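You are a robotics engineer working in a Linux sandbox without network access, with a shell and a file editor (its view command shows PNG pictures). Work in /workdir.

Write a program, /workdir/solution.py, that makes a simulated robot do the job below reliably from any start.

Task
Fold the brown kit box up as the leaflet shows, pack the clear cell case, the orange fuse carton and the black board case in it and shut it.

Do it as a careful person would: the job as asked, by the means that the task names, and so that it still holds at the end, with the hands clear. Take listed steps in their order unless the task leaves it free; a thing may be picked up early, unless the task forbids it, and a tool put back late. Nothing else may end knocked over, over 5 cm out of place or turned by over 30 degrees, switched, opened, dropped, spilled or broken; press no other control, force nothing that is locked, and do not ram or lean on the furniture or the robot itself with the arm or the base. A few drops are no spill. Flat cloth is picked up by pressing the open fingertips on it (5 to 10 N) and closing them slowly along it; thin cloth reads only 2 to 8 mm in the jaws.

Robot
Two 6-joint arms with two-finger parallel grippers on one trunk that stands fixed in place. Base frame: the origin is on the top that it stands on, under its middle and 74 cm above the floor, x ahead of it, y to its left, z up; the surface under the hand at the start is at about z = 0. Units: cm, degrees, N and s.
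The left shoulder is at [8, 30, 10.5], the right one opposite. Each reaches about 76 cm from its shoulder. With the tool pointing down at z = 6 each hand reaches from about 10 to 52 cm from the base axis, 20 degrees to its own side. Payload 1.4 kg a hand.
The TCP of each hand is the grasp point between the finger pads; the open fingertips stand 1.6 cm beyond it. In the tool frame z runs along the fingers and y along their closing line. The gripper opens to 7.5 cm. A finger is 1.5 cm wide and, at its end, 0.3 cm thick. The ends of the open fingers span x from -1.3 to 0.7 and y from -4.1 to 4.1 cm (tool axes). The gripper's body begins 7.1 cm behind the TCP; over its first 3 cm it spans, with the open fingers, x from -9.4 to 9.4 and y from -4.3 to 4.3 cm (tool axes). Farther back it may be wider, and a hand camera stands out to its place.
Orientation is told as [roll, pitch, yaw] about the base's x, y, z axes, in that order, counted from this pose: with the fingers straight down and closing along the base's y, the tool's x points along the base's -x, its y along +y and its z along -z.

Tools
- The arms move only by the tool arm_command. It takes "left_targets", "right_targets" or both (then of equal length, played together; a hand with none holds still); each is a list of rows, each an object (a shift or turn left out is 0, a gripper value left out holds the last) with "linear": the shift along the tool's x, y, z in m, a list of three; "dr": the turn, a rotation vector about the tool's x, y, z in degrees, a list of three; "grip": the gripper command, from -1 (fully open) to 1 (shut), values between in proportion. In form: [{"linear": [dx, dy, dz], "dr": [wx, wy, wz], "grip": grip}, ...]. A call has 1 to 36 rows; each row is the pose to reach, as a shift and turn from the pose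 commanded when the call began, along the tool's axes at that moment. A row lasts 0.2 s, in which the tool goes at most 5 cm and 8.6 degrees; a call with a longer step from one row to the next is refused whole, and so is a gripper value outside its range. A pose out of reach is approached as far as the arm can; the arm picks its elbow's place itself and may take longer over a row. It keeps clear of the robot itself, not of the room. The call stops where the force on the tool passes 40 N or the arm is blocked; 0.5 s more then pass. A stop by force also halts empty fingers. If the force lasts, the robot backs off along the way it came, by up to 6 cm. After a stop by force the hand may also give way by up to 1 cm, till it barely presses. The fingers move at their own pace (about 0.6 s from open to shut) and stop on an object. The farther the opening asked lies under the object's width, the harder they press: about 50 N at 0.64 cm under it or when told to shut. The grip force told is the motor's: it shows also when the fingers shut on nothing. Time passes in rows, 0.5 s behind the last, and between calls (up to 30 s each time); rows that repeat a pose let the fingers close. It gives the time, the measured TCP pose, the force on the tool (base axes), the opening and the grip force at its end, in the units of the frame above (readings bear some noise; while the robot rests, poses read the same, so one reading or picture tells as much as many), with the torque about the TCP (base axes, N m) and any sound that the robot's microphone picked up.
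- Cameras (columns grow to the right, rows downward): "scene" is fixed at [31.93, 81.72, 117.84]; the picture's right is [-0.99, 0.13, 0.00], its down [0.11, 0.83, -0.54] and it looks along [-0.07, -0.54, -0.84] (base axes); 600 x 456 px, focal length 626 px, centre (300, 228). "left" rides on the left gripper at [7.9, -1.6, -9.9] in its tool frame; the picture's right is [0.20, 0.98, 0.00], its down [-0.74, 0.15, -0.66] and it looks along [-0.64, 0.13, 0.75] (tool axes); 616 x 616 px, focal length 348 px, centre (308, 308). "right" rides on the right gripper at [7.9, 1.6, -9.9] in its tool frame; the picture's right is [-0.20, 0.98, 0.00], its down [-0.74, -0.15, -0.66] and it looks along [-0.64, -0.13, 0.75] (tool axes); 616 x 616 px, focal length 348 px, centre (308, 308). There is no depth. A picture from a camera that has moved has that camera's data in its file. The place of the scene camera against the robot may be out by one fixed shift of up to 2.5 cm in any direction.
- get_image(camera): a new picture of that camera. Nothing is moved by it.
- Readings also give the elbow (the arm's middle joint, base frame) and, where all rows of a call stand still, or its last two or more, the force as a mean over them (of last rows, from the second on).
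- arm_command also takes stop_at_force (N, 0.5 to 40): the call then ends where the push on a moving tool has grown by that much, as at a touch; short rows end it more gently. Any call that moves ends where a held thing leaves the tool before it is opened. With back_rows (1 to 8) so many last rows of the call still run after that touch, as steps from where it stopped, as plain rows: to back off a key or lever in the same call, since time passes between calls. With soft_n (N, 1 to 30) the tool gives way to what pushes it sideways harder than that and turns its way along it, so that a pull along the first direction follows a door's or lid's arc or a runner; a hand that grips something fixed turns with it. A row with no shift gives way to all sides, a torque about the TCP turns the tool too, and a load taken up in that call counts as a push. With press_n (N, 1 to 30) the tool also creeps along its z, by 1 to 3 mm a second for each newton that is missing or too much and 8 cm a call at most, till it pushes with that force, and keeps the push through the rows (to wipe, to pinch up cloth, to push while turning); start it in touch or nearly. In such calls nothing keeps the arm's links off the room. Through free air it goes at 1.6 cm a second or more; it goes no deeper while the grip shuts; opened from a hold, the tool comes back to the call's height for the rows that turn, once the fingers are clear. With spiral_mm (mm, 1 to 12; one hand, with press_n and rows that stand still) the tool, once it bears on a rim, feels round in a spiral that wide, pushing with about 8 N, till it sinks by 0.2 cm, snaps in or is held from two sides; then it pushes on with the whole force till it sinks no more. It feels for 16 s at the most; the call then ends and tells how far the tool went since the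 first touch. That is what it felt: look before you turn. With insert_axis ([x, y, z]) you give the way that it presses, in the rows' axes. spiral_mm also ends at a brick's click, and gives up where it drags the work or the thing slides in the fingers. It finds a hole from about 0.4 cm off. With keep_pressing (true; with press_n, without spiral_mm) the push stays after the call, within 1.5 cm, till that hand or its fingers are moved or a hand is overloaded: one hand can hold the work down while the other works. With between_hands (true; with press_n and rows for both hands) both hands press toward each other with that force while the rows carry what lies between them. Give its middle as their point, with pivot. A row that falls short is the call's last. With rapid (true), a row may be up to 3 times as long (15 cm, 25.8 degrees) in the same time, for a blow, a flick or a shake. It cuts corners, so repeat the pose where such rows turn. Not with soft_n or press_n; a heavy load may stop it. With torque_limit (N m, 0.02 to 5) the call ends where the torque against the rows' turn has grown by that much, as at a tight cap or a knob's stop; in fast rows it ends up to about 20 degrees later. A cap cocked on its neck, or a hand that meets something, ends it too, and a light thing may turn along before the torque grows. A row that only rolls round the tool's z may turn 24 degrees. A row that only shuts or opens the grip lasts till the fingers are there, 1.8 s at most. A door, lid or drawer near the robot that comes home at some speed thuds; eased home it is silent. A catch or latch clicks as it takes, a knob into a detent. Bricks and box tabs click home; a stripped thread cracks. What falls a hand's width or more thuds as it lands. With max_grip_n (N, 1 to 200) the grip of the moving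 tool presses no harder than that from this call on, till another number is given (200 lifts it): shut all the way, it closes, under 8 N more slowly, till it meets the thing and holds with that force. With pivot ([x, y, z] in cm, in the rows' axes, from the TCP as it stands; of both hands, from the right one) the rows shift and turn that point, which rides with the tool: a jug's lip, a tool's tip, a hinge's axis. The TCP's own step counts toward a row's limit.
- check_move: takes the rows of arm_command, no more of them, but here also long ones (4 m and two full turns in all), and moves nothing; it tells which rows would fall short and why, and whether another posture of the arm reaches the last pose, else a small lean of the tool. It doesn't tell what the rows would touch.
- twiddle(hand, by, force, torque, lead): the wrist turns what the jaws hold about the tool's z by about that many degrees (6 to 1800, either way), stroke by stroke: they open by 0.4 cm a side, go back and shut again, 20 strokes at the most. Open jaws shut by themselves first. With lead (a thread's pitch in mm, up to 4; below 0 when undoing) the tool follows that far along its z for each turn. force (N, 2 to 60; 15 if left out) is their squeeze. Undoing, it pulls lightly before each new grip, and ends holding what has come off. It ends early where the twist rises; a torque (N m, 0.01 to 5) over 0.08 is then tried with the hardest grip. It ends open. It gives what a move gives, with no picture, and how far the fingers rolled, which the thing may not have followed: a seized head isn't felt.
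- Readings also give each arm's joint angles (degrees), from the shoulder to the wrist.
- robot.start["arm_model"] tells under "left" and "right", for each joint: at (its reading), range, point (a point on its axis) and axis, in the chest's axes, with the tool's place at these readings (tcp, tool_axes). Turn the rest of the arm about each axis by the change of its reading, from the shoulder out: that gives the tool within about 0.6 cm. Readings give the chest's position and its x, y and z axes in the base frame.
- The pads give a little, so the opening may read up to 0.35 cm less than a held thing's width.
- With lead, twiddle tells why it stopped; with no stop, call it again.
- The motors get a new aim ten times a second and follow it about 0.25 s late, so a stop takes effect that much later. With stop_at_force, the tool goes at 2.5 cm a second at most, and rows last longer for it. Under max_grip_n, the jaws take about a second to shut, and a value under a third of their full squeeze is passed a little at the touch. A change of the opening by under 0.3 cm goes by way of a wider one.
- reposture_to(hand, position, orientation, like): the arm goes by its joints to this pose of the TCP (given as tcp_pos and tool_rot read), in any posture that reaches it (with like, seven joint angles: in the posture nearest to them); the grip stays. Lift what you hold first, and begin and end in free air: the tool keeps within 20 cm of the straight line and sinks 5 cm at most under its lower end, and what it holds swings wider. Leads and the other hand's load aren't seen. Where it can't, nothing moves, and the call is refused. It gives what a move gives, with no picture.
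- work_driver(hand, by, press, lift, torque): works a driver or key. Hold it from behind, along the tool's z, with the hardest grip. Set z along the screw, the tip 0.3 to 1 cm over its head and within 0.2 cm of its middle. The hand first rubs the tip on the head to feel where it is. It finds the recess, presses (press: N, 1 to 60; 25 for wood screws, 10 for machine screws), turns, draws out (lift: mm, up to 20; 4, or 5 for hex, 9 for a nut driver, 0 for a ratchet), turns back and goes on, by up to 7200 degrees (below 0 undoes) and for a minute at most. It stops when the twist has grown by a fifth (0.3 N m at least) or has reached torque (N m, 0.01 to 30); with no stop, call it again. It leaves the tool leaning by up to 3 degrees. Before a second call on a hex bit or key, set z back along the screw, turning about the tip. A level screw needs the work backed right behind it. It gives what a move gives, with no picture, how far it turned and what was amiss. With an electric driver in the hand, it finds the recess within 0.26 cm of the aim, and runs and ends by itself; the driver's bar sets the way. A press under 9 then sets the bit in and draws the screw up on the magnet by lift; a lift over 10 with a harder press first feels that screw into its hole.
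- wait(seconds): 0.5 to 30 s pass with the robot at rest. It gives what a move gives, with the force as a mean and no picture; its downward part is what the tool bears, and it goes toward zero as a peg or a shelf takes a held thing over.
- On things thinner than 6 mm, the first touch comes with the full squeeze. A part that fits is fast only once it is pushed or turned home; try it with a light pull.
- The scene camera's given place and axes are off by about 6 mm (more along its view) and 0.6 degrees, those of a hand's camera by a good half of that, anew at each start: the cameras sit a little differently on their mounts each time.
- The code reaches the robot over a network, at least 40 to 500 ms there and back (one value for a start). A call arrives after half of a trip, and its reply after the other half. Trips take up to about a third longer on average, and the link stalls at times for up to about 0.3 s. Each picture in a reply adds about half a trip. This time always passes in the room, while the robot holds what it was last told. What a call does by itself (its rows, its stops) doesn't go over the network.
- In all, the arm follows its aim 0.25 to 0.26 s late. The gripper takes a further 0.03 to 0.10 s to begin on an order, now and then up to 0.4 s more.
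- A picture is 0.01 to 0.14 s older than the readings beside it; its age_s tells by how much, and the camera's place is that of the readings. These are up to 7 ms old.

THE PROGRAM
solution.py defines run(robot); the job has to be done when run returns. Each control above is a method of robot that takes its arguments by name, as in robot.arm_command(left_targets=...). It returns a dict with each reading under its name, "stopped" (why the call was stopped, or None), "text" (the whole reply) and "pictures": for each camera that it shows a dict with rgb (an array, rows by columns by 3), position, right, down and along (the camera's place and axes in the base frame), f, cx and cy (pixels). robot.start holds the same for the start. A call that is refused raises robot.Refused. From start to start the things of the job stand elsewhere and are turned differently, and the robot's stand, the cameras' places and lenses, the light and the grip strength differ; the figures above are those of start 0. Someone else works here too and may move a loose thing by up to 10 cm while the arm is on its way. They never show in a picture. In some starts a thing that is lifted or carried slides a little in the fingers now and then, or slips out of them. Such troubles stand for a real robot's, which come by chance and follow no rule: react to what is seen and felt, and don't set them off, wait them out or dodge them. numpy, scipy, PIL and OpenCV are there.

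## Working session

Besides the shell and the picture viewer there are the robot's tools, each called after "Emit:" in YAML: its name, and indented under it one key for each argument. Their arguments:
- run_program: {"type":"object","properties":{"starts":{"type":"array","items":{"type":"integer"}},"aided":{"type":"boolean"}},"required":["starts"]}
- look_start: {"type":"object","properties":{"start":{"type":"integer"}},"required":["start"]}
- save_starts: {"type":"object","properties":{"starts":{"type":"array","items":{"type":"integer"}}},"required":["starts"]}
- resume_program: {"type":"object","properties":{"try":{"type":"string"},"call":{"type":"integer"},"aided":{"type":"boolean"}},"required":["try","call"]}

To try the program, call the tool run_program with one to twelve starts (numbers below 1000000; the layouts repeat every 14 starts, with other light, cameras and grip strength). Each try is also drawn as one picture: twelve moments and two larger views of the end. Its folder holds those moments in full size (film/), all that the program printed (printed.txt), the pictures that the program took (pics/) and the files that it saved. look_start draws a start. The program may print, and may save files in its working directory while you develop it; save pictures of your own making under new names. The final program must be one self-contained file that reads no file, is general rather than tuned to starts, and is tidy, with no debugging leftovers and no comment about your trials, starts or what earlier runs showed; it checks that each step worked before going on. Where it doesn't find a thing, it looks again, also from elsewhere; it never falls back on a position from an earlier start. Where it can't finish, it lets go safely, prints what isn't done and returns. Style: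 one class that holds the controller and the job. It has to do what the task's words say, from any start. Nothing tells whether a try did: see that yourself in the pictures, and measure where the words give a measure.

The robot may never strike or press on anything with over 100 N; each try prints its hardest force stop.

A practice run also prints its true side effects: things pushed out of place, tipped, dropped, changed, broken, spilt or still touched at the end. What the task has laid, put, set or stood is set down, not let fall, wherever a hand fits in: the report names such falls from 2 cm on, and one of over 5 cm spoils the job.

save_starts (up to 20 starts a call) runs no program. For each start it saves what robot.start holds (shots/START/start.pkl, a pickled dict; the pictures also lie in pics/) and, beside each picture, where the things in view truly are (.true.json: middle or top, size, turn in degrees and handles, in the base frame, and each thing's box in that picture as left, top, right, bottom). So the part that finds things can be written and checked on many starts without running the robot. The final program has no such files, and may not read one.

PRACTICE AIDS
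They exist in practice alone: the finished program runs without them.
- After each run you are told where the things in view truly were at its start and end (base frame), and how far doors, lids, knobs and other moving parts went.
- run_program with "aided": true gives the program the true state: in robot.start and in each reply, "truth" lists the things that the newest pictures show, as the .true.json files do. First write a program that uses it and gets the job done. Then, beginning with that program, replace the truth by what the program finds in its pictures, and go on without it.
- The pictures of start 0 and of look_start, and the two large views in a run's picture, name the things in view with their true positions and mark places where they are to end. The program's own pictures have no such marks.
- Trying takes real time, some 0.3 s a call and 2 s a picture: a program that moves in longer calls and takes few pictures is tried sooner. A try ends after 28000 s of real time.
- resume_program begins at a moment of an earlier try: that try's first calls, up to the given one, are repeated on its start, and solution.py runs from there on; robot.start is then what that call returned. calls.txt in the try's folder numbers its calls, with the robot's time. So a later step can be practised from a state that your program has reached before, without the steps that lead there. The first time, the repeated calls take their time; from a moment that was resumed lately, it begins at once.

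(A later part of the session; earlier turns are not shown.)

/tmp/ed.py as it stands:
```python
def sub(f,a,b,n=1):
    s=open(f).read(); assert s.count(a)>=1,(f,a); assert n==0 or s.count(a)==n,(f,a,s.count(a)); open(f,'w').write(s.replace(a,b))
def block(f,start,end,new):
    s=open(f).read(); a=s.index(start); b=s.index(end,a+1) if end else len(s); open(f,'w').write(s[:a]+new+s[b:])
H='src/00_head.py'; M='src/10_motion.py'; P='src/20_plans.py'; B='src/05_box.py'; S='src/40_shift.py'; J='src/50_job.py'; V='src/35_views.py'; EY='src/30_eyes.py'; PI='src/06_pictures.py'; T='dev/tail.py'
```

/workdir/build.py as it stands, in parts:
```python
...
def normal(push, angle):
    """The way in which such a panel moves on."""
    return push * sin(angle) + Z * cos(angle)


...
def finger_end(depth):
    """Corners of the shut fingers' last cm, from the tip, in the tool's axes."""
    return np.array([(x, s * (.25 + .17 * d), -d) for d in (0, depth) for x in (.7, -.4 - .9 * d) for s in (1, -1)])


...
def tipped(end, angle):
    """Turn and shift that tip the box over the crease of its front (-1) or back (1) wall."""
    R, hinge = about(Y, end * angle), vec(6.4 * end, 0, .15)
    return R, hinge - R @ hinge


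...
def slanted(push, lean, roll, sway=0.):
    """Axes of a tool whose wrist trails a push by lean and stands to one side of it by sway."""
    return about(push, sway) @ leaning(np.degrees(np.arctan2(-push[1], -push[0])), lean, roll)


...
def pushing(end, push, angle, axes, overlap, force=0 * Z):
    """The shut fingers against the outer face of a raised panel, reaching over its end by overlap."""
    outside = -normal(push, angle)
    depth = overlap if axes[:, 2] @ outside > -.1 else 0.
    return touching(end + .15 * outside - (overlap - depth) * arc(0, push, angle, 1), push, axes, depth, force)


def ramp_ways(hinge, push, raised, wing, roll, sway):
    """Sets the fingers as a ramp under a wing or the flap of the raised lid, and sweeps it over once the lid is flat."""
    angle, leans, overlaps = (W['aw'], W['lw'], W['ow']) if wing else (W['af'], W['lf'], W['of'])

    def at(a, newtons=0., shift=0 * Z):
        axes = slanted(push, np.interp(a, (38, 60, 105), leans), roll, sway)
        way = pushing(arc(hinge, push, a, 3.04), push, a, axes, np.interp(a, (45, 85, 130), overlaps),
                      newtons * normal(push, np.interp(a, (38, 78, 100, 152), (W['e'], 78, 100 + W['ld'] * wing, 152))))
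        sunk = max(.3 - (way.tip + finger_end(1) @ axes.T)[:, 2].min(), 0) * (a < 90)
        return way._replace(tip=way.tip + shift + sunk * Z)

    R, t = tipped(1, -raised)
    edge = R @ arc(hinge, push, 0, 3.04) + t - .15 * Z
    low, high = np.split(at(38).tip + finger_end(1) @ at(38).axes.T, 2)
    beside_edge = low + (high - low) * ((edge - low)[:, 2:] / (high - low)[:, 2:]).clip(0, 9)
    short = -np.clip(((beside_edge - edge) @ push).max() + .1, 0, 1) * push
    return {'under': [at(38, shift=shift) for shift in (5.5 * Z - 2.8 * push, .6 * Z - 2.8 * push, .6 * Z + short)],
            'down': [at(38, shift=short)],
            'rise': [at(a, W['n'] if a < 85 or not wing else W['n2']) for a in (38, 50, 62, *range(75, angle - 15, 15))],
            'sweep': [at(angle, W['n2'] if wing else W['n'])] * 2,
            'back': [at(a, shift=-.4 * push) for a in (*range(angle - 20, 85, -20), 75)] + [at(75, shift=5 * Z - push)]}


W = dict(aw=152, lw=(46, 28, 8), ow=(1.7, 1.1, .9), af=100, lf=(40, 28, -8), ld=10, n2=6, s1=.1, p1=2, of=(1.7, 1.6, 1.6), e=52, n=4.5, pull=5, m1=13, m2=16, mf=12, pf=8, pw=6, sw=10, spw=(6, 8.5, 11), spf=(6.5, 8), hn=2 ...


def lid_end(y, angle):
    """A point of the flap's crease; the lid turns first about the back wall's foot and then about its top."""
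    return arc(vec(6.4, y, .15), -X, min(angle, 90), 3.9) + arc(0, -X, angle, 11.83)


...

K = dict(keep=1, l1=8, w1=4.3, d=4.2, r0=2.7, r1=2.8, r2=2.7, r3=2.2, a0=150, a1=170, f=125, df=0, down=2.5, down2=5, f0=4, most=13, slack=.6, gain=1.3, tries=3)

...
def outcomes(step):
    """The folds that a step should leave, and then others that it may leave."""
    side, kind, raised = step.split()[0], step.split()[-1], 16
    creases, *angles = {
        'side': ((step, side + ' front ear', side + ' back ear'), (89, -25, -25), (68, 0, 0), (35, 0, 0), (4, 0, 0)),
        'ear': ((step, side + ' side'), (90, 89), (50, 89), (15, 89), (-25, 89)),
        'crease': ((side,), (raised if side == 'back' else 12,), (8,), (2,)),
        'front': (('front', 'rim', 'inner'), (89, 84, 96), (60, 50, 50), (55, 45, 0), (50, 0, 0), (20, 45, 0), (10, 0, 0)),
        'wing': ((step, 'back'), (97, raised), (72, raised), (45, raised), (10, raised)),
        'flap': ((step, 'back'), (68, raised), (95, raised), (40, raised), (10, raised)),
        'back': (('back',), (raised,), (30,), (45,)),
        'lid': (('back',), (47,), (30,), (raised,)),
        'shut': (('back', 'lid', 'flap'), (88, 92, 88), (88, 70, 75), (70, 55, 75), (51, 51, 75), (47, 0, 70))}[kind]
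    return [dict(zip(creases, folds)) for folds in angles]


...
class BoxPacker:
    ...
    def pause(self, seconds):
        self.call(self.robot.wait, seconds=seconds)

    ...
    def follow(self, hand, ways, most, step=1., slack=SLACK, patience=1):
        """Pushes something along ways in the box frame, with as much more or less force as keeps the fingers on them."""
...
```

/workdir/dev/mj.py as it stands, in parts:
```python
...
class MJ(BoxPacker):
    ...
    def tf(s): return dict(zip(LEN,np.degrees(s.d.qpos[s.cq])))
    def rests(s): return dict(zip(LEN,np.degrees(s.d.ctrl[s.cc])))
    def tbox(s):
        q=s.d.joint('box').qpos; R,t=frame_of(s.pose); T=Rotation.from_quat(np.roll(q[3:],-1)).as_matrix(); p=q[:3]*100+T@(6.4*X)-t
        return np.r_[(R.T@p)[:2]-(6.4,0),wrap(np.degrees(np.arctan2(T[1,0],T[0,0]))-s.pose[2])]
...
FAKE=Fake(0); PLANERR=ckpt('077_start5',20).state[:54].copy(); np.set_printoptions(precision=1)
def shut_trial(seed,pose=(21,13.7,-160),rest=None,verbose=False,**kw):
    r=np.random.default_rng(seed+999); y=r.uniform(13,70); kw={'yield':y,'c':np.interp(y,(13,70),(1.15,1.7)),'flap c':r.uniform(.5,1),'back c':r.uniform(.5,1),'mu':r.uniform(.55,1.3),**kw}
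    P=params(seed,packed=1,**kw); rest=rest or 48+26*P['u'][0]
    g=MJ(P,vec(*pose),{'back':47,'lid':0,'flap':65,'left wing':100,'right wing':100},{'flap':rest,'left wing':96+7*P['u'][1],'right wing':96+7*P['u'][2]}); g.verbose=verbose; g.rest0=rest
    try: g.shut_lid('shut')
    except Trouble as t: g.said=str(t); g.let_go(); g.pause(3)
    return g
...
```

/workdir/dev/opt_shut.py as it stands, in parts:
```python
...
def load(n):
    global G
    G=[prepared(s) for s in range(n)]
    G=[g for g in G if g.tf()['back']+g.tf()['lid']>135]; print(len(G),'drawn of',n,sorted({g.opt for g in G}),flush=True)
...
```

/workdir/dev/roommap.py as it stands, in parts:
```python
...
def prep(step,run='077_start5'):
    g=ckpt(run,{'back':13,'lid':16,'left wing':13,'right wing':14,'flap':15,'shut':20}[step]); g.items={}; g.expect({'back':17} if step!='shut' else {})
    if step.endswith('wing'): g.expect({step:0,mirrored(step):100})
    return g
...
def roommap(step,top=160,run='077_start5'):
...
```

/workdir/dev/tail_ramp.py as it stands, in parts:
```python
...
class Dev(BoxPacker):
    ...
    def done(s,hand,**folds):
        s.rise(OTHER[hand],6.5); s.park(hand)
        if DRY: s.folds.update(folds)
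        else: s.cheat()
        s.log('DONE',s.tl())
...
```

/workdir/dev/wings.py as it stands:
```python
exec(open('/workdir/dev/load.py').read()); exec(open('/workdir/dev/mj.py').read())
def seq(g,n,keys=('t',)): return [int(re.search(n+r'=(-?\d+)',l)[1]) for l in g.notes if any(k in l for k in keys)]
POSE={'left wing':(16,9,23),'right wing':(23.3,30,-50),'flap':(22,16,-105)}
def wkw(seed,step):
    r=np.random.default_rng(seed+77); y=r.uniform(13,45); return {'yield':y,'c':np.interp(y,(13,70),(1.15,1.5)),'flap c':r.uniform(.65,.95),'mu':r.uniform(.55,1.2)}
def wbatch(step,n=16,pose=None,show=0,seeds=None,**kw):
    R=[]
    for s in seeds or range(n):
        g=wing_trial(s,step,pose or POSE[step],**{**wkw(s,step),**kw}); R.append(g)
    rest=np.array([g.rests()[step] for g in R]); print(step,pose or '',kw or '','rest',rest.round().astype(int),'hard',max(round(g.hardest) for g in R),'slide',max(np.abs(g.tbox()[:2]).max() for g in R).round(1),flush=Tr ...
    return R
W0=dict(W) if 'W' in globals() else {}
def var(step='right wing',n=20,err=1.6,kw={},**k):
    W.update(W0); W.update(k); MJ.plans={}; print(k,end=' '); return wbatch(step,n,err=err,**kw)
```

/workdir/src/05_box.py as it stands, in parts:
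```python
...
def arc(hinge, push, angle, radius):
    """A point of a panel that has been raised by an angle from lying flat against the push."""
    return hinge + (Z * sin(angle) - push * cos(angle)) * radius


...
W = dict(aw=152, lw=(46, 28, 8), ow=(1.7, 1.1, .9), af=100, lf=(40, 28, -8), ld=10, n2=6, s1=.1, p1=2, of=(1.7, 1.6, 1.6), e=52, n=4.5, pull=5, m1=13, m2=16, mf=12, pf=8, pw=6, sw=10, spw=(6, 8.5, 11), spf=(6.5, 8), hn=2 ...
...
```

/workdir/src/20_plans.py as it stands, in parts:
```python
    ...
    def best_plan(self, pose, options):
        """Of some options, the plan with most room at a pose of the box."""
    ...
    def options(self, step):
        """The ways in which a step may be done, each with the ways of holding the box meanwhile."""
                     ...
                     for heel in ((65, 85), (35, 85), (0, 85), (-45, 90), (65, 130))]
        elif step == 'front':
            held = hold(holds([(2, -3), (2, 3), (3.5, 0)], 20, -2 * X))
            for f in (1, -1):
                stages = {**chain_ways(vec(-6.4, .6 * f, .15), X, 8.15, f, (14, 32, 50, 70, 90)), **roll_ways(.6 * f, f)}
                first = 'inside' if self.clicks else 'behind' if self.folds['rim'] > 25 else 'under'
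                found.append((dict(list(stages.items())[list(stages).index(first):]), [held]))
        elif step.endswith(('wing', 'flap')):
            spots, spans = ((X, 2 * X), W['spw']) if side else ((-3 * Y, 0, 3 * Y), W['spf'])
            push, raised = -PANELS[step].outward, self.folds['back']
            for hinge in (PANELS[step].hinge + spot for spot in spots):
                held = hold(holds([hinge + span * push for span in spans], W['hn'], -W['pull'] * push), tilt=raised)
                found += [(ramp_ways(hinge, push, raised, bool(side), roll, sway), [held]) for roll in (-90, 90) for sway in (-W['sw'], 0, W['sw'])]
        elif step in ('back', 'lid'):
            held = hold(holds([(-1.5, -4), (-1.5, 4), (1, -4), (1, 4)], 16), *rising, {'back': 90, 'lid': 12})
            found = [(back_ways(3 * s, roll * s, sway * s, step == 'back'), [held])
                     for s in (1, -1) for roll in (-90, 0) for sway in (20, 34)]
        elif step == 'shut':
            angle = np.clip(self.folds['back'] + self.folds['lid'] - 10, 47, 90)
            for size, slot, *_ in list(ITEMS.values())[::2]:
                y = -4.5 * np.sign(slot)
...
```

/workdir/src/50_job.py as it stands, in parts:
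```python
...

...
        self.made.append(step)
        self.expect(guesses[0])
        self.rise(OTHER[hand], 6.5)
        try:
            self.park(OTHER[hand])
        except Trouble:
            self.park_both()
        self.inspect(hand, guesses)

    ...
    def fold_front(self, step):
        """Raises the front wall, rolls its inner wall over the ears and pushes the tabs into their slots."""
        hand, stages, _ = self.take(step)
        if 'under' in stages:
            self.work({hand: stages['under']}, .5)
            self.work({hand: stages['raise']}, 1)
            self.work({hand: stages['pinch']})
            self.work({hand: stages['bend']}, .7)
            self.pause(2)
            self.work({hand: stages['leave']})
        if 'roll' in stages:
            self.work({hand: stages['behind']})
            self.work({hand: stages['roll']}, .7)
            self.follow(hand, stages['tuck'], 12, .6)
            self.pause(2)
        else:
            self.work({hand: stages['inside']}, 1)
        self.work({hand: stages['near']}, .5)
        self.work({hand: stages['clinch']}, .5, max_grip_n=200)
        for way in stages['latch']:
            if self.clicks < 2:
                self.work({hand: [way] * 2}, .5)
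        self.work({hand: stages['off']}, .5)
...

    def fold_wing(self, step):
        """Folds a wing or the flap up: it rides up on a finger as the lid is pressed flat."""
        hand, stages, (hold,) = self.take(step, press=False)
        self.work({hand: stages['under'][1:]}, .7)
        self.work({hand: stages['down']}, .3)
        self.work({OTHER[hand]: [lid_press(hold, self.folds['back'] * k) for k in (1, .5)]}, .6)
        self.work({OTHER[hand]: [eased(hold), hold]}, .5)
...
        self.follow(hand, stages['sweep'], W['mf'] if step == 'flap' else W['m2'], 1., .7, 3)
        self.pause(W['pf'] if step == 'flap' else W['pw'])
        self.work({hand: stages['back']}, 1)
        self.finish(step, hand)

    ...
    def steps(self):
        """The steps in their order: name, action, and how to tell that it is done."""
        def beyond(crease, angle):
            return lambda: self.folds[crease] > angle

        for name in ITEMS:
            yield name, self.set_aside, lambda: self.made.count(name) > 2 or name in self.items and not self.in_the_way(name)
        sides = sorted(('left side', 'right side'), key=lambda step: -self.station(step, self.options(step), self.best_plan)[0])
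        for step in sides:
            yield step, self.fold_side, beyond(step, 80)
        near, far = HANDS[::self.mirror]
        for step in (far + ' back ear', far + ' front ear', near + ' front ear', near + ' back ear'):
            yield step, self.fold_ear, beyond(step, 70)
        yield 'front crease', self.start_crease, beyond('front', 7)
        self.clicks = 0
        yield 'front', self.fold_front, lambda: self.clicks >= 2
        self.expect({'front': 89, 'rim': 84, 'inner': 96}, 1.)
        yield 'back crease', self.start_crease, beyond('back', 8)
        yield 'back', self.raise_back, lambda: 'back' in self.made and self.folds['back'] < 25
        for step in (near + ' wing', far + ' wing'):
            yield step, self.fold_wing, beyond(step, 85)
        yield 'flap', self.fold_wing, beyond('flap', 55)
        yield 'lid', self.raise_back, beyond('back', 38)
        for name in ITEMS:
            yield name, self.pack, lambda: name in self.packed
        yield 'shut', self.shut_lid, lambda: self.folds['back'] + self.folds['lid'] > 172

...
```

```bash
cd /workdir; cat > /tmp/s1.py <<'E'
exec(open('/workdir/dev/roommap.py').read().split("if __name__")[0])
G=prep('shut'); OPT=G.options('shut'); print(G.folds)
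for c in [(19,4,15),(21,13.9,-160),(25,3,-170),(22,-4,50)]:
    print(c)
    for da in (-15,0,15):
        print(' ',c[2]+da,' | '.join(' '.join(f'{G.best_plan(vec(c[0]+dx,c[1]+dy,c[2]+da),OPT).room:4.1f}' for dy in (-4,0,4)) for dx in (-3,0,3)),flush=True)
E
OMP_NUM_THREADS=1 OPENBLAS_NUM_THREADS=1 python3 /tmp/s1.py;  cat /tmp/optw.txt | tail -n +5
```

```text
{'front': np.float64(88.08936097569482), 'rim': np.float64(81.78776667730445), 'inner': np.float64(96.19746872476213), 'back': np.float64(46.46654552163923), 'lid': np.float64(0.10371129809349124), 'flap': np.float64(59.14502228642041), 'left side': np.float64(91.96816397324032), 'left front ear': np.float64(85.43156198187462), 'left back ear': np.float64(90.62053813667514), 'left wing': np.float64(105.37053177622603), 'right side': np.float64(91.01998880310597), 'right front ear': np.float64(96.20976609325058), 'right back ear': np.float64(85.66738027219095), 'right wing': np.float64(102.94453819368869)}
(19, 4, 15)
  0  0.7  0.4 -0.6 |  0.7  0.4 -0.8 | -0.5 -0.0  0.1
  15 -0.0  0.5 -1.0 |  0.1  0.5 -0.9 | -0.1  0.6 -0.1
  30 -0.1 -0.1 -0.1 |  0.2 -0.0 -0.1 |  0.1  0.2  0.5
(21, 13.9, -160)
  -175  1.0  0.4 -1.0 |  1.0  0.5 -1.0 |  1.1 -0.1 -1.0
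  -160 -0.2  0.7 -1.0 |  1.1  1.0 -0.2 | -0.9  1.0  0.1
  -145 -1.0  0.2 -0.7 | -1.0  1.0 -1.0 | -0.1 -1.0 -1.0
(25, 3, -170)
  -185  0.8  1.1  0.7 |  1.1  1.1  1.1 | -0.2  1.1  1.0
  -170  1.2  0.2  0.3 |  1.1  1.1 -0.2 |  1.2 -0.7 -1.0
  -155  0.6 -1.0 -1.0 | -1.0 -1.0 -1.0 | -1.0 -1.0 -1.0
(22, -4, 50)
  35 -0.6 -0.5 -0.2 |  0.1  0.1  0.1 | -1.0  0.0 -0.5
  50 -0.3 -0.3 -0.3 |  0.2 -0.7 -1.0 | -0.9 -1.0 -1.0
  65 -1.0 -1.0 -1.0 | -0.1  0.1 -1.0 |  0.6  0.4 -1.0
0 score 0.588 [0.74, 0.44, 0.66, 0.51] miss 0.04 {'l0': 46.0, 'l1': 28.0, 'l2': 8.0, 'o0': 1.7, 'o1': 1.2, 'o2': 0.9, 'ld': 8.0, 's1': 0.6, 'm1': 13.0, 'n2': 5.5, 'e': 52.0} t [-1.2 -1.1  2.5 -0.9 -1.4  0.7 -2.3  0.5  2.8  3.3  0. ]
```

```bash
cd /workdir; grep "PLAN shut" runs/077_start*/log.txt | cut -c1-200 | sed 's/runs.077_//; s/.log.txt//' | awk '{c[$1]++} c[$1]<3' | awk -F: '!s[$1]++'; grep "PLAN pack" runs/077_start*/log.txt | sed 's/runs.077_//; s/.log.txt//' | cut -c1-70; cat /tmp/optw.txt | tail -n +5
```

```text
start1:#961 t1939 PLAN shut [  21.2   13.5 -159.1] 1.3 left [17.3 -4.5 13.1] [ 0.2  0.3 -0.9] -1 hold[-2.5  6.   2.6][-0.  -0.6 -0.8] hold[ 7.2 -4.6  1.9][-0.4 -0.4 -0.8]
start10:#766 t1589 PLAN shut [ 19.3  -4.  -15.2] 0.5 right [16.8 -4.5 13.7] [ 0.   0.3 -1. ] -1 hold[-2.5  6.   2.6][ 0.5 -0.3 -0.8] hold[ 7.  -4.6  2.1][-0.3 -0.5 -0.8]
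start12:#803 t1429 PLAN shut [19.6  7.7 29.3] 0.9 left [16.8  4.5 13.7] [ 0.  -0.3 -1. ] 1 hold[-2.5 -6.   2.5][ 0.5  0.3 -0.8] hold[7.  4.6 2.1][-0.3  0.5 -0.8]
start2:#1007 t1934 PLAN shut [  20.9   13.5 -160. ] 0.4 left [16.8 -4.5 13.7] [ 0.   0.3 -1. ] -1 hold[-2.5  6.   2.6][-0.  -0.6 -0.8] hold[ 7.2 -4.5  2. ][-0.3 -0.2 -0.9]
start3:#1048 t1968 PLAN shut [  20.8   13.5 -160. ] 1.6 left [16.8 -4.5 13.7] [ 0.   0.3 -1. ] -1 hold[-2.5  6.   2.6][-0.  -0.6 -0.8] hold[ 7.2 -4.6  1.9][-0.4 -0.4 -0.8]
start5:#876 t1645 PLAN shut [  21.    13.9 -160. ] 1.0 left [16.8 -4.5 13.7] [ 0.   0.3 -1. ] -1 hold[-2.5  6.   2.6][-0.  -0.6 -0.8] hold[ 6.9 -4.6  2. ][-0.4 -0.4 -0.8]
start6:#965 t1917 PLAN shut [ 16.   -0.4 -15.5] 0.9 left [17.3  4.5 13.1] [ 0.2 -0.5 -0.8] 1 hold[-2.5 -6.   2.5][ 0.   0.6 -0.8] hold[7.3 4.6 2. ][-0.3  0.5 -0.8]
start7:#824 t1746 PLAN shut [22.2  9.  30.3] 0.7 right [17.3 -4.5 13.1] [ 0.2  0.5 -0.8] 1 hold[-2.5  6.   2.6][ 0.2 -0.  -1. ] hold[ 7.2 -4.5  2. ][-0.3 -0.2 -0.9]
start9:#861 t1640 PLAN shut [19.4  4.  14.2] 0.6 right [17.3 -4.5 13.1] [ 0.2  0.5 -0.8] -1 hold[-2.5  6.   2.6][ 0.3 -0.5 -0.8] hold[ 7.2 -4.6  1.9][-0.4 -0.4 -0.8]
start0:#714 t1288 PLAN pack [  24.3   12.  -104.9] 1.2 None
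start0:#757 t1360 PLAN pack [  24.4   12.1 -105. ] 1.2 None
start0:#802 t1460 PLAN pack [18.2  0.4 15.4] 0.3 None
start1:#848 t1718 PLAN pack [ 18.9  11.6 -60. ] 1.3 None
start1:#894 t1799 PLAN pack [ 19.1  11.1 -59.7] 1.2 None
start1:#926 t1871 PLAN pack [19.1  3.9  1. ] 1.1 None
start10:#676 t1398 PLAN pack [17.8 -4.  -7. ] 1.0 None
start10:#707 t1455 PLAN pack [ 19.3 -11.1  60. ] 1.2 None
start10:#737 t1513 PLAN pack [19.4  3.4 14.4] 0.9 None
start12:#730 t1300 PLAN pack [ 17.8  11.1 -60. ] 1.3 None
start12:#752 t1337 PLAN pack [ 17.6  11.3 -59.8] 1.2 None
start12:#770 t1371 PLAN pack [ 17.6  11.3 -59.8] 0.3 None
start2:#889 t1686 PLAN pack [ 19.2  11.1 -59.4] 1.3 None
start2:#907 t1718 PLAN pack [ 19.1  11.  -59.6] 1.2 None
start2:#939 t1783 PLAN pack [18.2  6.  15.3] 0.3 None
start3:#846 t1603 PLAN pack [ 19.2  11.1 -59.9] 1.2 None
start3:#879 t1665 PLAN pack [ 20.5   9.4 -59.3] 1.2 None
start3:#910 t1716 PLAN pack [ 20.1   9.7 -59.3] 0.9 None
start3:#986 t1844 PLAN pack [17.5  4.5  7.7] 0.9 None
start3:#1006 t1880 PLAN pack [17.3  3.9  7.5] 0.3 None
start5:#791 t1486 PLAN pack [ 19.   11.1 -60.3] 1.3 None
start5:#809 t1521 PLAN pack [ 18.9  11.1 -60.4] 1.2 None
start5:#840 t1574 PLAN pack [19.3  4.2 14.4] 1.1 None
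start6:#809 t1609 PLAN pack [ 18.9  11.3 -59.6] 1.2 None
start6:#861 t1710 PLAN pack [ 18.9  11.5 -60.5] 1.2 None
start6:#893 t1775 PLAN pack [22.3  4.1 15.2] 1.1 None
start7:#748 t1571 PLAN pack [ 19.   11.2 -59.7] 1.5 None
start7:#765 t1603 PLAN pack [ 19.   11.1 -59.6] 1.4 None
start7:#796 t1673 PLAN pack [19.   7.2 15.2] 0.3 None
start9:#782 t1495 PLAN pack [ 19.2 -11.3  61.4] 1.4 None
start9:#813 t1547 PLAN pack [ 20.1  -3.  -14.9] 1.2 None
start9:#844 t1607 PLAN pack [19.4  4.  14.2] 0.9 None
0 score 0.588 [0.74, 0.44, 0.66, 0.51] miss 0.04 {'l0': 46.0, 'l1': 28.0, 'l2': 8.0, 'o0': 1.7, 'o1': 1.2, 'o2': 0.9, 'ld': 8.0, 's1': 0.6, 'm1': 13.0, 'n2': 5.5, 'e': 52.0} t [-1.2 -1.1  2.5 -0.9 -1.4  0.7 -2.3  0.5  2.8  3.3  0. ]
```

```bash
sleep 560; cat /tmp/optw.txt | tail -n +5
```

```text
0 score 0.588 [0.74, 0.44, 0.66, 0.51] miss 0.04 {'l0': 46.0, 'l1': 28.0, 'l2': 8.0, 'o0': 1.7, 'o1': 1.2, 'o2': 0.9, 'ld': 8.0, 's1': 0.6, 'm1': 13.0, 'n2': 5.5, 'e': 52.0} t [-1.2 -1.1  2.5 -0.9 -1.4  0.7 -2.3  0.5  2.8  3.3  0. ]
1 score 0.736 [0.73, 0.59, 0.8, 0.82] miss 0.06 {'l0': 44.72, 'l1': 26.84, 'l2': 11.97, 'o0': 1.66, 'o1': 1.12, 'o2': 0.93, 'ld': 3.72, 's1': 0.62, 'm1': 14.47, 'n2': 6.3, 'e': 52.07} t [-1.8  0.1  2.3 -1.5 -0.1 -1.3 -1.3 -0.1  2.2  2.1  0.2]
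2 score 0.814 [0.89, 0.75, 0.83, 0.78] miss 0.05 {'l0': 42.81, 'l1': 26.99, 'l2': 15.57, 'o0': 1.6, 'o1': 1.12, 'o2': 0.88, 'ld': 1.36, 's1': 0.62, 'm1': 15.64, 'n2': 6.86, 'e': 52.36} t [-1.3 -0.5  0.5  0.2  0.4 -0.4  0.6 -2.1 -0.3  0.9 -1.5]
```

```bash
cd /workdir; for k in 0 1 2 3 5 6 7 9 10 11 12 13; do [ -f runs/077_start$k/log.txt ] && echo "$k: $(sed -n '/STEP 13/,/STEP 16/p' runs/077_start$k/log.txt | grep -E 'SAW|LET GO|sweep f' | sed -E 's/^#[0-9]+ t[0-9]+ +//; s/ back.*//; s/±[0-9.]+//; s/SAW //; s/LET GO Trouble\(.(.{22}).*/[\1]/; s/sweep (f[0-9]+) . \[[^]]*\] e\[([^]]*)\].*/\1/' | tr '\n' ' ')"; done
```

```text
0: f7 f14 LW 96/102 f8 f16 RW 3/2 f7 f9 RW 93/98 f7 f11 flap 62/57 
1: f6 f14 LW 92/103 f8 f16 RW 4/2 f8 f16 RW 11/11 f7 f16 RW 11/12 f7 f16 RW 11/12 f8 f9 RW 96/100 f8 f11 flap 59/56 
2: f7 f14 LW 104/102 f8 f16 RW 7/7 f8 f16 RW 10/11 f7 f16 RW 9/12 f8 f10 RW 84/101 f1 f7 RW 104/103 [stopped in row 11 (rig] flap 2/0 f7 [stopped in row 1 (righ] flap 79/70 
3: f6 f12 LW 93/101 f1 f4 RW 10/0 f7 f16 RW 8/9 f6 f15 RW 61/61 f3 f10 RW 98/103 f7 f8 flap 101/58 
5: f7 f12 LW 93/102 f9 f16 RW 1/2 f7 f13 RW 55/51 f3 f11 RW 101/103 [stopped in row 12 (rig] flap 2/0 f7 f15 flap 60/57 
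6: f7 f12 LW 102/103 f8 f16 RW 7/7 f6 f10 RW 96/103 f7 [stopped in row 1 (righ] flap 51/50 f5 [stopped in row 1 (righ] flap 55/54 f5 [stopped in row 1 (righ] flap 57/56 
7: f7 f16 LW 100/103 f6 f13 RW 10/49 f3 f12 RW 97/103 f8 f12 flap 52/58 f3 f7 flap 66/67 
9: f6 f15 RW 97/103 f8 f16 LW 10/10 f7 f11 LW 79/103 f1 f7 LW 91/103 f6 [stopped in row 1 (left] flap 71/48 
10: f8 f12 RW 95/100 f7 f11 LW 97/102 f6 f16 flap 55/59 f4 f7 flap 65/69 
11: f6 f13 LW 101/102 f1 f4 RW 5/1 f1 f3 RW -0/0 f1 f3 RW 3/0 f1 f4 RW 2/1 f8 f16 RW 3/2 f8 f16 RW 3/1 [it did not succeed in ] 
12: f6 f13 LW 100/102 f8 f9 RW 93/98 f7 f14 flap 78/60 
13: f6 f11 LW 96/96 f8 f16 RW 3/2 f8 f16 RW 1/2 f9 f16 RW 1/1 f9 f16 RW 45/1 f6 f13 RW 56/50 f3 f12 RW 73/103 [it did not succeed in ] 
```

```bash
cd /workdir; cat > /tmp/e5.py <<'E'
exec(open('/tmp/ed.py').read())
sub(J,'''    def finish(self, step, hand, worked=None):
        """Lets the box go and looks at what the step has done; whether it has worked may be known by feel or sound."""
        guesses = outcomes(step)[{True: slice(1), False: slice(1, None), None: slice(None)}[worked]]
''','''    def finish(self, step, hand, sure=False):
        """Lets the box go and looks at what the step has done."""
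        guesses = outcomes(step)[:1 if sure else None]
''')
sub(J,"self.finish(step, hand, self.clicks > 0 or None)","self.finish(step, hand, sure=self.clicks > 0)")
sub(J,"beyond('flap', 55)","beyond('flap', 50)")
sub(B,"'flap': ((step, 'back'), (68, raised), (95, raised), (40, raised), (10, raised)),","'flap': ((step, 'back'), (63, raised), (35, raised), (5, raised)),")
E
python3 /tmp/e5.py; sleep 420; cat /tmp/optw.txt | tail -n +8
```

```text
3 score 0.790 [0.88, 0.65, 0.88, 0.75] miss 0.11 {'l0': 41.46, 'l1': 26.51, 'l2': 16.32, 'o0': 1.61, 'o1': 1.14, 'o2': 0.86, 'ld': 2.4, 's1': 0.53, 'm1': 15.46, 'n2': 7.09, 'e': 49.61} t [ 1.3 -1.1  1.  -0.5 -0.2 -1.7 -2.3  1.   2.7  1.5 -0.3]
4 score 0.825 [0.85, 0.84, 0.82, 0.79] miss 0.06 {'l0': 42.79, 'l1': 25.37, 'l2': 17.9, 'o0': 1.59, 'o1': 1.13, 'o2': 0.79, 'ld': -1.93, 's1': 0.58, 'm1': 16.89, 'n2': 7.49, 'e': 49.09} t [-0.5 -2.4 -1.9 -0.3 -1.2  0.2 -1.2 -1.6 -0.1  0.5 -2.7]
```

```bash
cd /workdir; pkill -f opt_wing; cat > /tmp/e6.py <<'E'
exec(open('/tmp/ed.py').read())
block(B,'def ramp_ways','def lid_end','''def ramp_ways(hinge, push, raised, wing, roll, sway):
    """Sets the fingers as a ramp under a wing or the flap of the raised lid, and sweeps it over once the lid is flat."""
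    angle, leans, overlaps = (152, (44, 25, 16), (1.6, 1.15, .85)) if wing else (100, (40, 28, -8), (1.7, 1.6, 1.6))

    def at(a, newtons=0., shift=0 * Z):
        axes = slanted(push, np.interp(a, (38, 60, 105), leans), roll, sway)
        way = pushing(arc(hinge, push, a, 3.04), push, a, axes, np.interp(a, (45, 85, 130), overlaps),
                      newtons * normal(push, max(a, np.interp(a, (38, 78), (48, 78)))))
        sunk = max(.3 - (way.tip + finger_end(1) @ axes.T)[:, 2].min(), 0) * (a < 90)
        return way._replace(tip=way.tip + shift + sunk * Z)

    R, t = tipped(1, -raised)
    edge = R @ arc(hinge, push, 0, 3.04) + t - .15 * Z
    low, high = np.split(at(38).tip + finger_end(1) @ at(38).axes.T, 2)
    beside_edge = low + (high - low) * ((edge - low)[:, 2:] / (high - low)[:, 2:]).clip(0, 9)
    short = -np.clip(((beside_edge - edge) @ push).max() + .1, 0, 1) * push
    return {'under': [at(38, shift=shift) for shift in (5.5 * Z - 2.8 * push, .6 * Z - 2.8 * push, .6 * Z + short)],
            'down': [at(38, shift=short)],
            'sweep': [at(a, 7.5 if wing and a > 85 else 4.5) for a in (38, 50, 62, *range(75, angle - 15, 15), angle, angle)],
            'back': [at(a, shift=-.4 * push) for a in (*range(angle - 20, 85, -20), 75)] + [at(75, shift=5 * Z - push)]}


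''')
sub(P,"W['spw']","(6, 8.5, 11)"); sub(P,"W['spf']","(6.5, 8)"); sub(P,"W['hn'], -W['pull'] * push","25, -5 * push"); sub(P,"(-W['sw'], 0, W['sw'])","(-10, 0, 10)")
sub(J,'''        self.follow(hand, stages['rise'], W['m1'], 1., W['s1'], W['p1'])
        self.follow(hand, stages['sweep'], W['mf'] if step == 'flap' else W['m2'], 1., .7, 3)
        self.pause(W['pf'] if step == 'flap' else W['pw'])
''','''        self.follow(hand, stages['sweep'], 12 if step == 'flap' else 16.5, 1., .6, 3)
        self.pause(7)
''')
sub(B,"l1=8, w1=4.3, d=4.2, r0=2.7, r1=2.8, r2=2.7, r3=2.2, a0=150, a1=170, f=125, df=0, down=2.5, down2=5, f0=4","l1=10, w1=4.25, d=4.2, r0=2.55, r1=2.75, r2=2.65, r3=2.3, a0=149, a1=170, f=126, df=0, down=2.7, down2=5.1, f0=4.2")
E
python3 /tmp/e6.py; cat > /tmp/w2.py <<'E'
exec(open('/workdir/dev/wings.py').read())
for step,pose,kw in eval(sys.argv[1]): wbatch(step,24,pose,err=1.4,**kw)
E
export OMP_NUM_THREADS=1 OPENBLAS_NUM_THREADS=1; (python3 /tmp/w2.py "[('left wing',(17,0,30),{}),('left wing',(16,9,0),{}),('flap',(24,18,-95),{})]" > /tmp/a.txt & sleep 3; python3 /tmp/w2.py "[('right wing',(22,21,-40),{}),('right wing',(22,21,-40),{'start':55}),('right wing',(17,0,-30),{})]"; wait; cat /tmp/a.txt)
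```

```text
right wing (22, 21, -40) {'err': 1.4} rest [ 91  92  88  98  94  97  87  98  92  97  98  97  98  94   0  89  98  91  90 100  97 100 100  99] hard 29 slide 0.7
right wing (22, 21, -40) {'err': 1.4, 'start': 55} rest [ 99  97  98  99  95  99  98 100  91  97  99  97  55  99  85  97  55  90  98 100 100  55  99  55] hard 31 slide 0.5
right wing (17, 0, -30) {'err': 1.4} rest [ 95  95  91 100  96  97  90  99   0  97  99 100 100  95   0  93 100  92  91 100  99  72 101 101] hard 29 slide 0.7
left wing (17, 0, 30) {'err': 1.4} rest [ 93  95  97  98  91 100 103  97 103 100 102  93  94   0   0  94  94 100  93  94  90  52 100  97] hard 28 slide 1.4
left wing (16, 9, 0) {'err': 1.4} rest [ 94  96  98  52  91 100 103  98 102  99 101  95  94  97 100  95  96 100  93  96  90  52 100  98] hard 29 slide 0.8
flap (24, 18, -95) {'err': 1.4} rest [63 63 63 61 61 64 66 61 70 66 63 61 64 64 63 63 63 62 63 63 62 63 64 64] hard 35 slide 0.8
```

```bash
cd /workdir; python3 - <<'E'
s=open('dev/mj.py').read()
s=s.replace("def shut_trial(seed,pose=(21,13.7,-160),rest=None,verbose=False,**kw):","def shut_trial(seed,pose=(21,13.7,-160),rest=None,verbose=False,start=(47,0),**kw):").replace("{'back':47,'lid':0,'flap':65,'left wing':100","{'back':start[0],'lid':start[1],'flap':65,'left wing':100")
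open('dev/mj.py','w').write(s)
E
cat > dev/shuts.py <<'E'
exec(open('/workdir/dev/load.py').read()); exec(open('/workdir/dev/mj.py').read())
import multiprocessing as mp
def seq(g,n,keys): return [int(re.search(n+r'=(-?\d+)',l)[1]) for l in g.notes if any(k in l for k in keys)]
def ok(g):
    l=[l for l in g.notes if 'press' in l]
    if not l: return False
    b,d,f=map(int,re.search(r'back=(\d+) lid=(-?\d+) flap=(-?\d+)',l[-1]).groups()); return b+d>176 and f>70
def summ(g):
    F=g.tf(); return f"{'OK ' if ok(g) else 'BAD'} mu{g.P['mu']:.2f} y{g.P['yield']:.0f} fc{g.P['flap c']:.2f} r0 {g.rest0:.0f} {seq(g,'flap',['swing','cradle','squeeze','tuck','press'])} rest {g.rests()['flap']:.0f} end {F['back']:.0f} {F['lid']:.0f} {F['flap']:.0f} hard{g.hardest:.0f} box{g.tbox()}"
def one(a):
    seed,k,kw=a; kw=dict(kw); g=shut_trial(seed,kw.pop('pose'),**{'err':1.15,'rest':56+12*(seed*.618%1),**kw}); return ok(g),g.rests()['flap'],max(seq(g,'flap',['t'])),g.hardest,f'{seed} '+summ(g)
K0=dict(K) if 'K' in globals() else {}
def batch(k={},n=24,show=3,**kw):
    if K0: K.update({**K0,**k})
    MJ.plans={}; one((0,k,kw)); p=list(MJ.plans.values())[0]; w=p.stages['draw'][0]
    with mp.Pool(2) as pool: R=pool.map(one,[(s,k,kw) for s in range(n)],chunksize=2)
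    o,rest,mx,hard=(np.array([r[i] for r in R]) for i in range(4))
    print(k,kw,f'{p.hand} room {p.room:.1f} y{w.tip[1]:.1f} z{w.axes[:,2]} f{w.finger:.0f} in {o.sum()}/{n} rest>76: {(rest>76).sum()} maxf {np.percentile(mx,[10,50,90,100])} hard {hard.max():.0f}',flush=True)
    for r in [r for r in R if not r[0] or r[1]>76][:show]: print('   ',r[4],flush=True)
E
cat > /tmp/s2.py <<'E'
exec(open('/workdir/dev/shuts.py').read())
for pose in [(25,0,180),(25,3,-175),(21,12,-162),(17,1,0),(19,4,15)]: batch(pose=pose)
E
export OMP_NUM_THREADS=1 OPENBLAS_NUM_THREADS=1; python3 /tmp/s2.py
```

```text
{} {'pose': (25, 0, 180)} left room 1.0 y-4.5 z[ 0.   0.3 -1. ] f-1 in 22/24 rest>76: 0 maxf [106.  113.5 121.4 125. ] hard 28
    6 BAD mu1.03 y18 fc0.97 r0 64 [65, 65, 73, 78, 78, 77, 107, 107, 92] rest 64 end 87 89 93 hard28 box[-2.8 -2.1 -3.5]
    23 BAD mu1.03 y13 fc0.96 r0 59 [59, 59, 66, 67, 67, 86, 86, 86, 88, 48] rest 52 end 67 58 52 hard16 box[-2.6 -1.1 -9.1]
{} {'pose': (25, 3, -175)} left room 1.1 y-4.5 z[ 0.   0.3 -1. ] f-1 in 22/24 rest>76: 0 maxf [105.3 113.  119.7 124. ] hard 29
    6 BAD mu1.03 y18 fc0.97 r0 64 [65, 65, 74, 79, 79, 79, 110, 109, 91] rest 65 end 87 89 92 hard29 box[-2.8 -2.  -3.3]
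    23 BAD mu1.03 y13 fc0.96 r0 59 [59, 59, 66, 67, 67, 86, 86, 87, 88, 86] rest 59 end 67 56 59 hard26 box[-2.9 -1.1 -9.9]
{} {'pose': (21, 12, -162)} left room -0.3 y-4.5 z[ 0.   0.3 -1. ] f-1 in 22/24 rest>76: 0 maxf [105.3 111.5 120.1 123. ] hard 38
    9 BAD mu1.29 y23 fc0.91 r0 63 [63, 63, 76, 77, 78, 81, 83, 85, 112, 113, 113, 112, 89] rest 67 end 87 88 90 hard38 box[-4.7 -0.4 -3.3]
    23 BAD mu1.03 y13 fc0.96 r0 59 [59, 59, 65, 67, 67, 87, 87, 87, 89, 86] rest 59 end 69 57 59 hard34 box[-2.6 -1.1 -8.8]
{} {'pose': (17, 1, 0)} right room 0.2 y-4.5 z[ 0.2  0.3 -0.9] f-1 in 23/24 rest>76: 0 maxf [107.3 115.  119.  122. ] hard 24
    13 BAD mu1.20 y30 fc0.89 r0 56 [56, 56, 74, 80, 108, 107, 90] rest 62 end 87 86 90 hard24 box[-3.2 -0.6 -3.9]
{} {'pose': (19, 4, 15)} right room 0.5 y-4.5 z[ 0.2  0.3 -0.9] f-1 in 23/24 rest>76: 0 maxf [105.9 114.5 120.7 123. ] hard 20
    23 BAD mu1.03 y13 fc0.96 r0 59 [59, 59, 65, 66, 66, 67, 96, 99, 90] rest 59 end 88 95 83 hard20 box[-0.5 -0.3 -2.4]
```

```bash
cd /workdir; cat > /tmp/s2.py <<'E'
exec(open('/workdir/dev/shuts.py').read())
pose=(25,2,180)
batch(pose=pose,start=(52,54),n=16)
batch(pose=pose,start=(52,54),rest=25,n=16)
batch(pose=pose,start=(45,50),rest=0.1,n=16)
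batch(pose=pose,start=(33,25),n=16)
E
export OMP_NUM_THREADS=1 OPENBLAS_NUM_THREADS=1; python3 /tmp/s2.py
```

```text
multiprocessing.pool.RemoteTraceback: 
"""
Traceback (most recent call last):
  File "<string>", line 11, in one
  File "<string>", line 7, in ok
AttributeError: 'NoneType' object has no attribute 'groups'
"""

The above exception was the direct cause of the following exception:

Traceback (most recent call last):
  File "/tmp/s2.py", line 3, in <module>
    batch(pose=pose,start=(52,54),n=16)
    ~~~~~^^^^^^^^^^^^^^^^^^^^^^^^^^^^^^
  File "<string>", line 16, in batch
AttributeError: 'NoneType' object has no attribute 'groups'
```

```bash
cd /workdir; sed -i 's/back=(\\d+) lid/back=(-?\\d+) lid/' dev/shuts.py; export OMP_NUM_THREADS=1 OPENBLAS_NUM_THREADS=1; python3 /tmp/s2.py
```

```text
{} {'pose': (25, 2, 180), 'start': (52, 54)} left room 1.0 y-4.5 z[-0.2  0.3 -0.9] f-1 in 0/16 rest>76: 0 maxf [100.  111.  115.5 122. ] hard 49
    0 BAD mu1.11 y57 fc0.59 r0 56 [56, 56, 63, 84, 107, 59, 54] rest 59 end 21 76 59 hard39 box[ -8.6   0.4 -11.8]
    1 BAD mu0.70 y43 fc0.80 r0 63 [63, 63, 80, 96, 113, 65, 86] rest 65 end 43 45 58 hard31 box[ -7.8  -0.3 -15.8]
    2 BAD mu1.19 y48 fc0.51 r0 59 [59, 59, 60, 79, 100, 59, 48] rest 59 end 54 55 59 hard49 box[-6.4 -0.  -5.7]
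{} {'pose': (25, 2, 180), 'start': (52, 54), 'rest': 25} left room 1.0 y-4.5 z[-0.2  0.3 -0.9] f-1 in 0/16 rest>76: 0 maxf [25.5 73.  80.5 84. ] hard 46
    0 BAD mu1.11 y57 fc0.59 r0 25 [25, 25, 30, 57, 79, 32, -62] rest -36 end 44 77 -36 hard23 box[ -4.3  -0.8 -11.1]
    1 BAD mu0.70 y43 fc0.80 r0 25 [25, 25, 26, 20, 8, 20, -9] rest -9 end 57 57 -9 hard35 box[ -4.7  -0.3 -12.8]
    2 BAD mu1.19 y48 fc0.51 r0 25 [25, 25, 25, 48, 69, 32, 13] rest 4 end 60 58 4 hard46 box[-4.3 -0.4 -6.9]
{} {'pose': (25, 2, 180), 'start': (45, 50), 'rest': 0.1} left room 1.0 y-4.5 z[-0.2  0.3 -0.9] f-1 in 0/16 rest>76: 0 maxf [ 0.   0.   5.5 16. ] hard 43
    0 BAD mu1.11 y57 fc0.59 r0 0 [0, 0, 0, 0, 0, 0, -20] rest -15 end 52 55 -15 hard37 box[ -5.9  -0.2 -16. ]
    1 BAD mu0.70 y43 fc0.80 r0 0 [0, 0, 0, 0, 0, 0, 0] rest 0 end 49 53 0 hard24 box[ -7.1   0.  -14.3]
    2 BAD mu1.19 y48 fc0.51 r0 0 [0, 0, 0, 0, -7, 0, -31] rest -17 end 59 56 -17 hard43 box[ -4.5  -0.7 -11.8]
{} {'pose': (25, 2, 180), 'start': (33, 25)} left room 1.0 y-4.5 z[ 0.   0.3 -1. ] f-1 in 13/16 rest>76: 0 maxf [102.5 110.5 121.  125. ] hard 51
    6 BAD mu1.03 y18 fc0.97 r0 64 [65, 65, 74, 78, 78, 77, 106, 107, 92] rest 64 end 87 89 93 hard29 box[-2.7 -2.  -3.5]
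    11 BAD mu1.29 y18 fc0.77 r0 66 [66, 66, 68, 89, 109, 66, 49] rest 62 end 49 43 62 hard51 box[ -8.2  -0.1 -15. ]
    15 BAD mu1.29 y38 fc0.79 r0 59 [59, 59, 60, 80, 100, 60, 42] rest 55 end 54 48 55 hard51 box[ -6.3  -0.6 -10. ]
```

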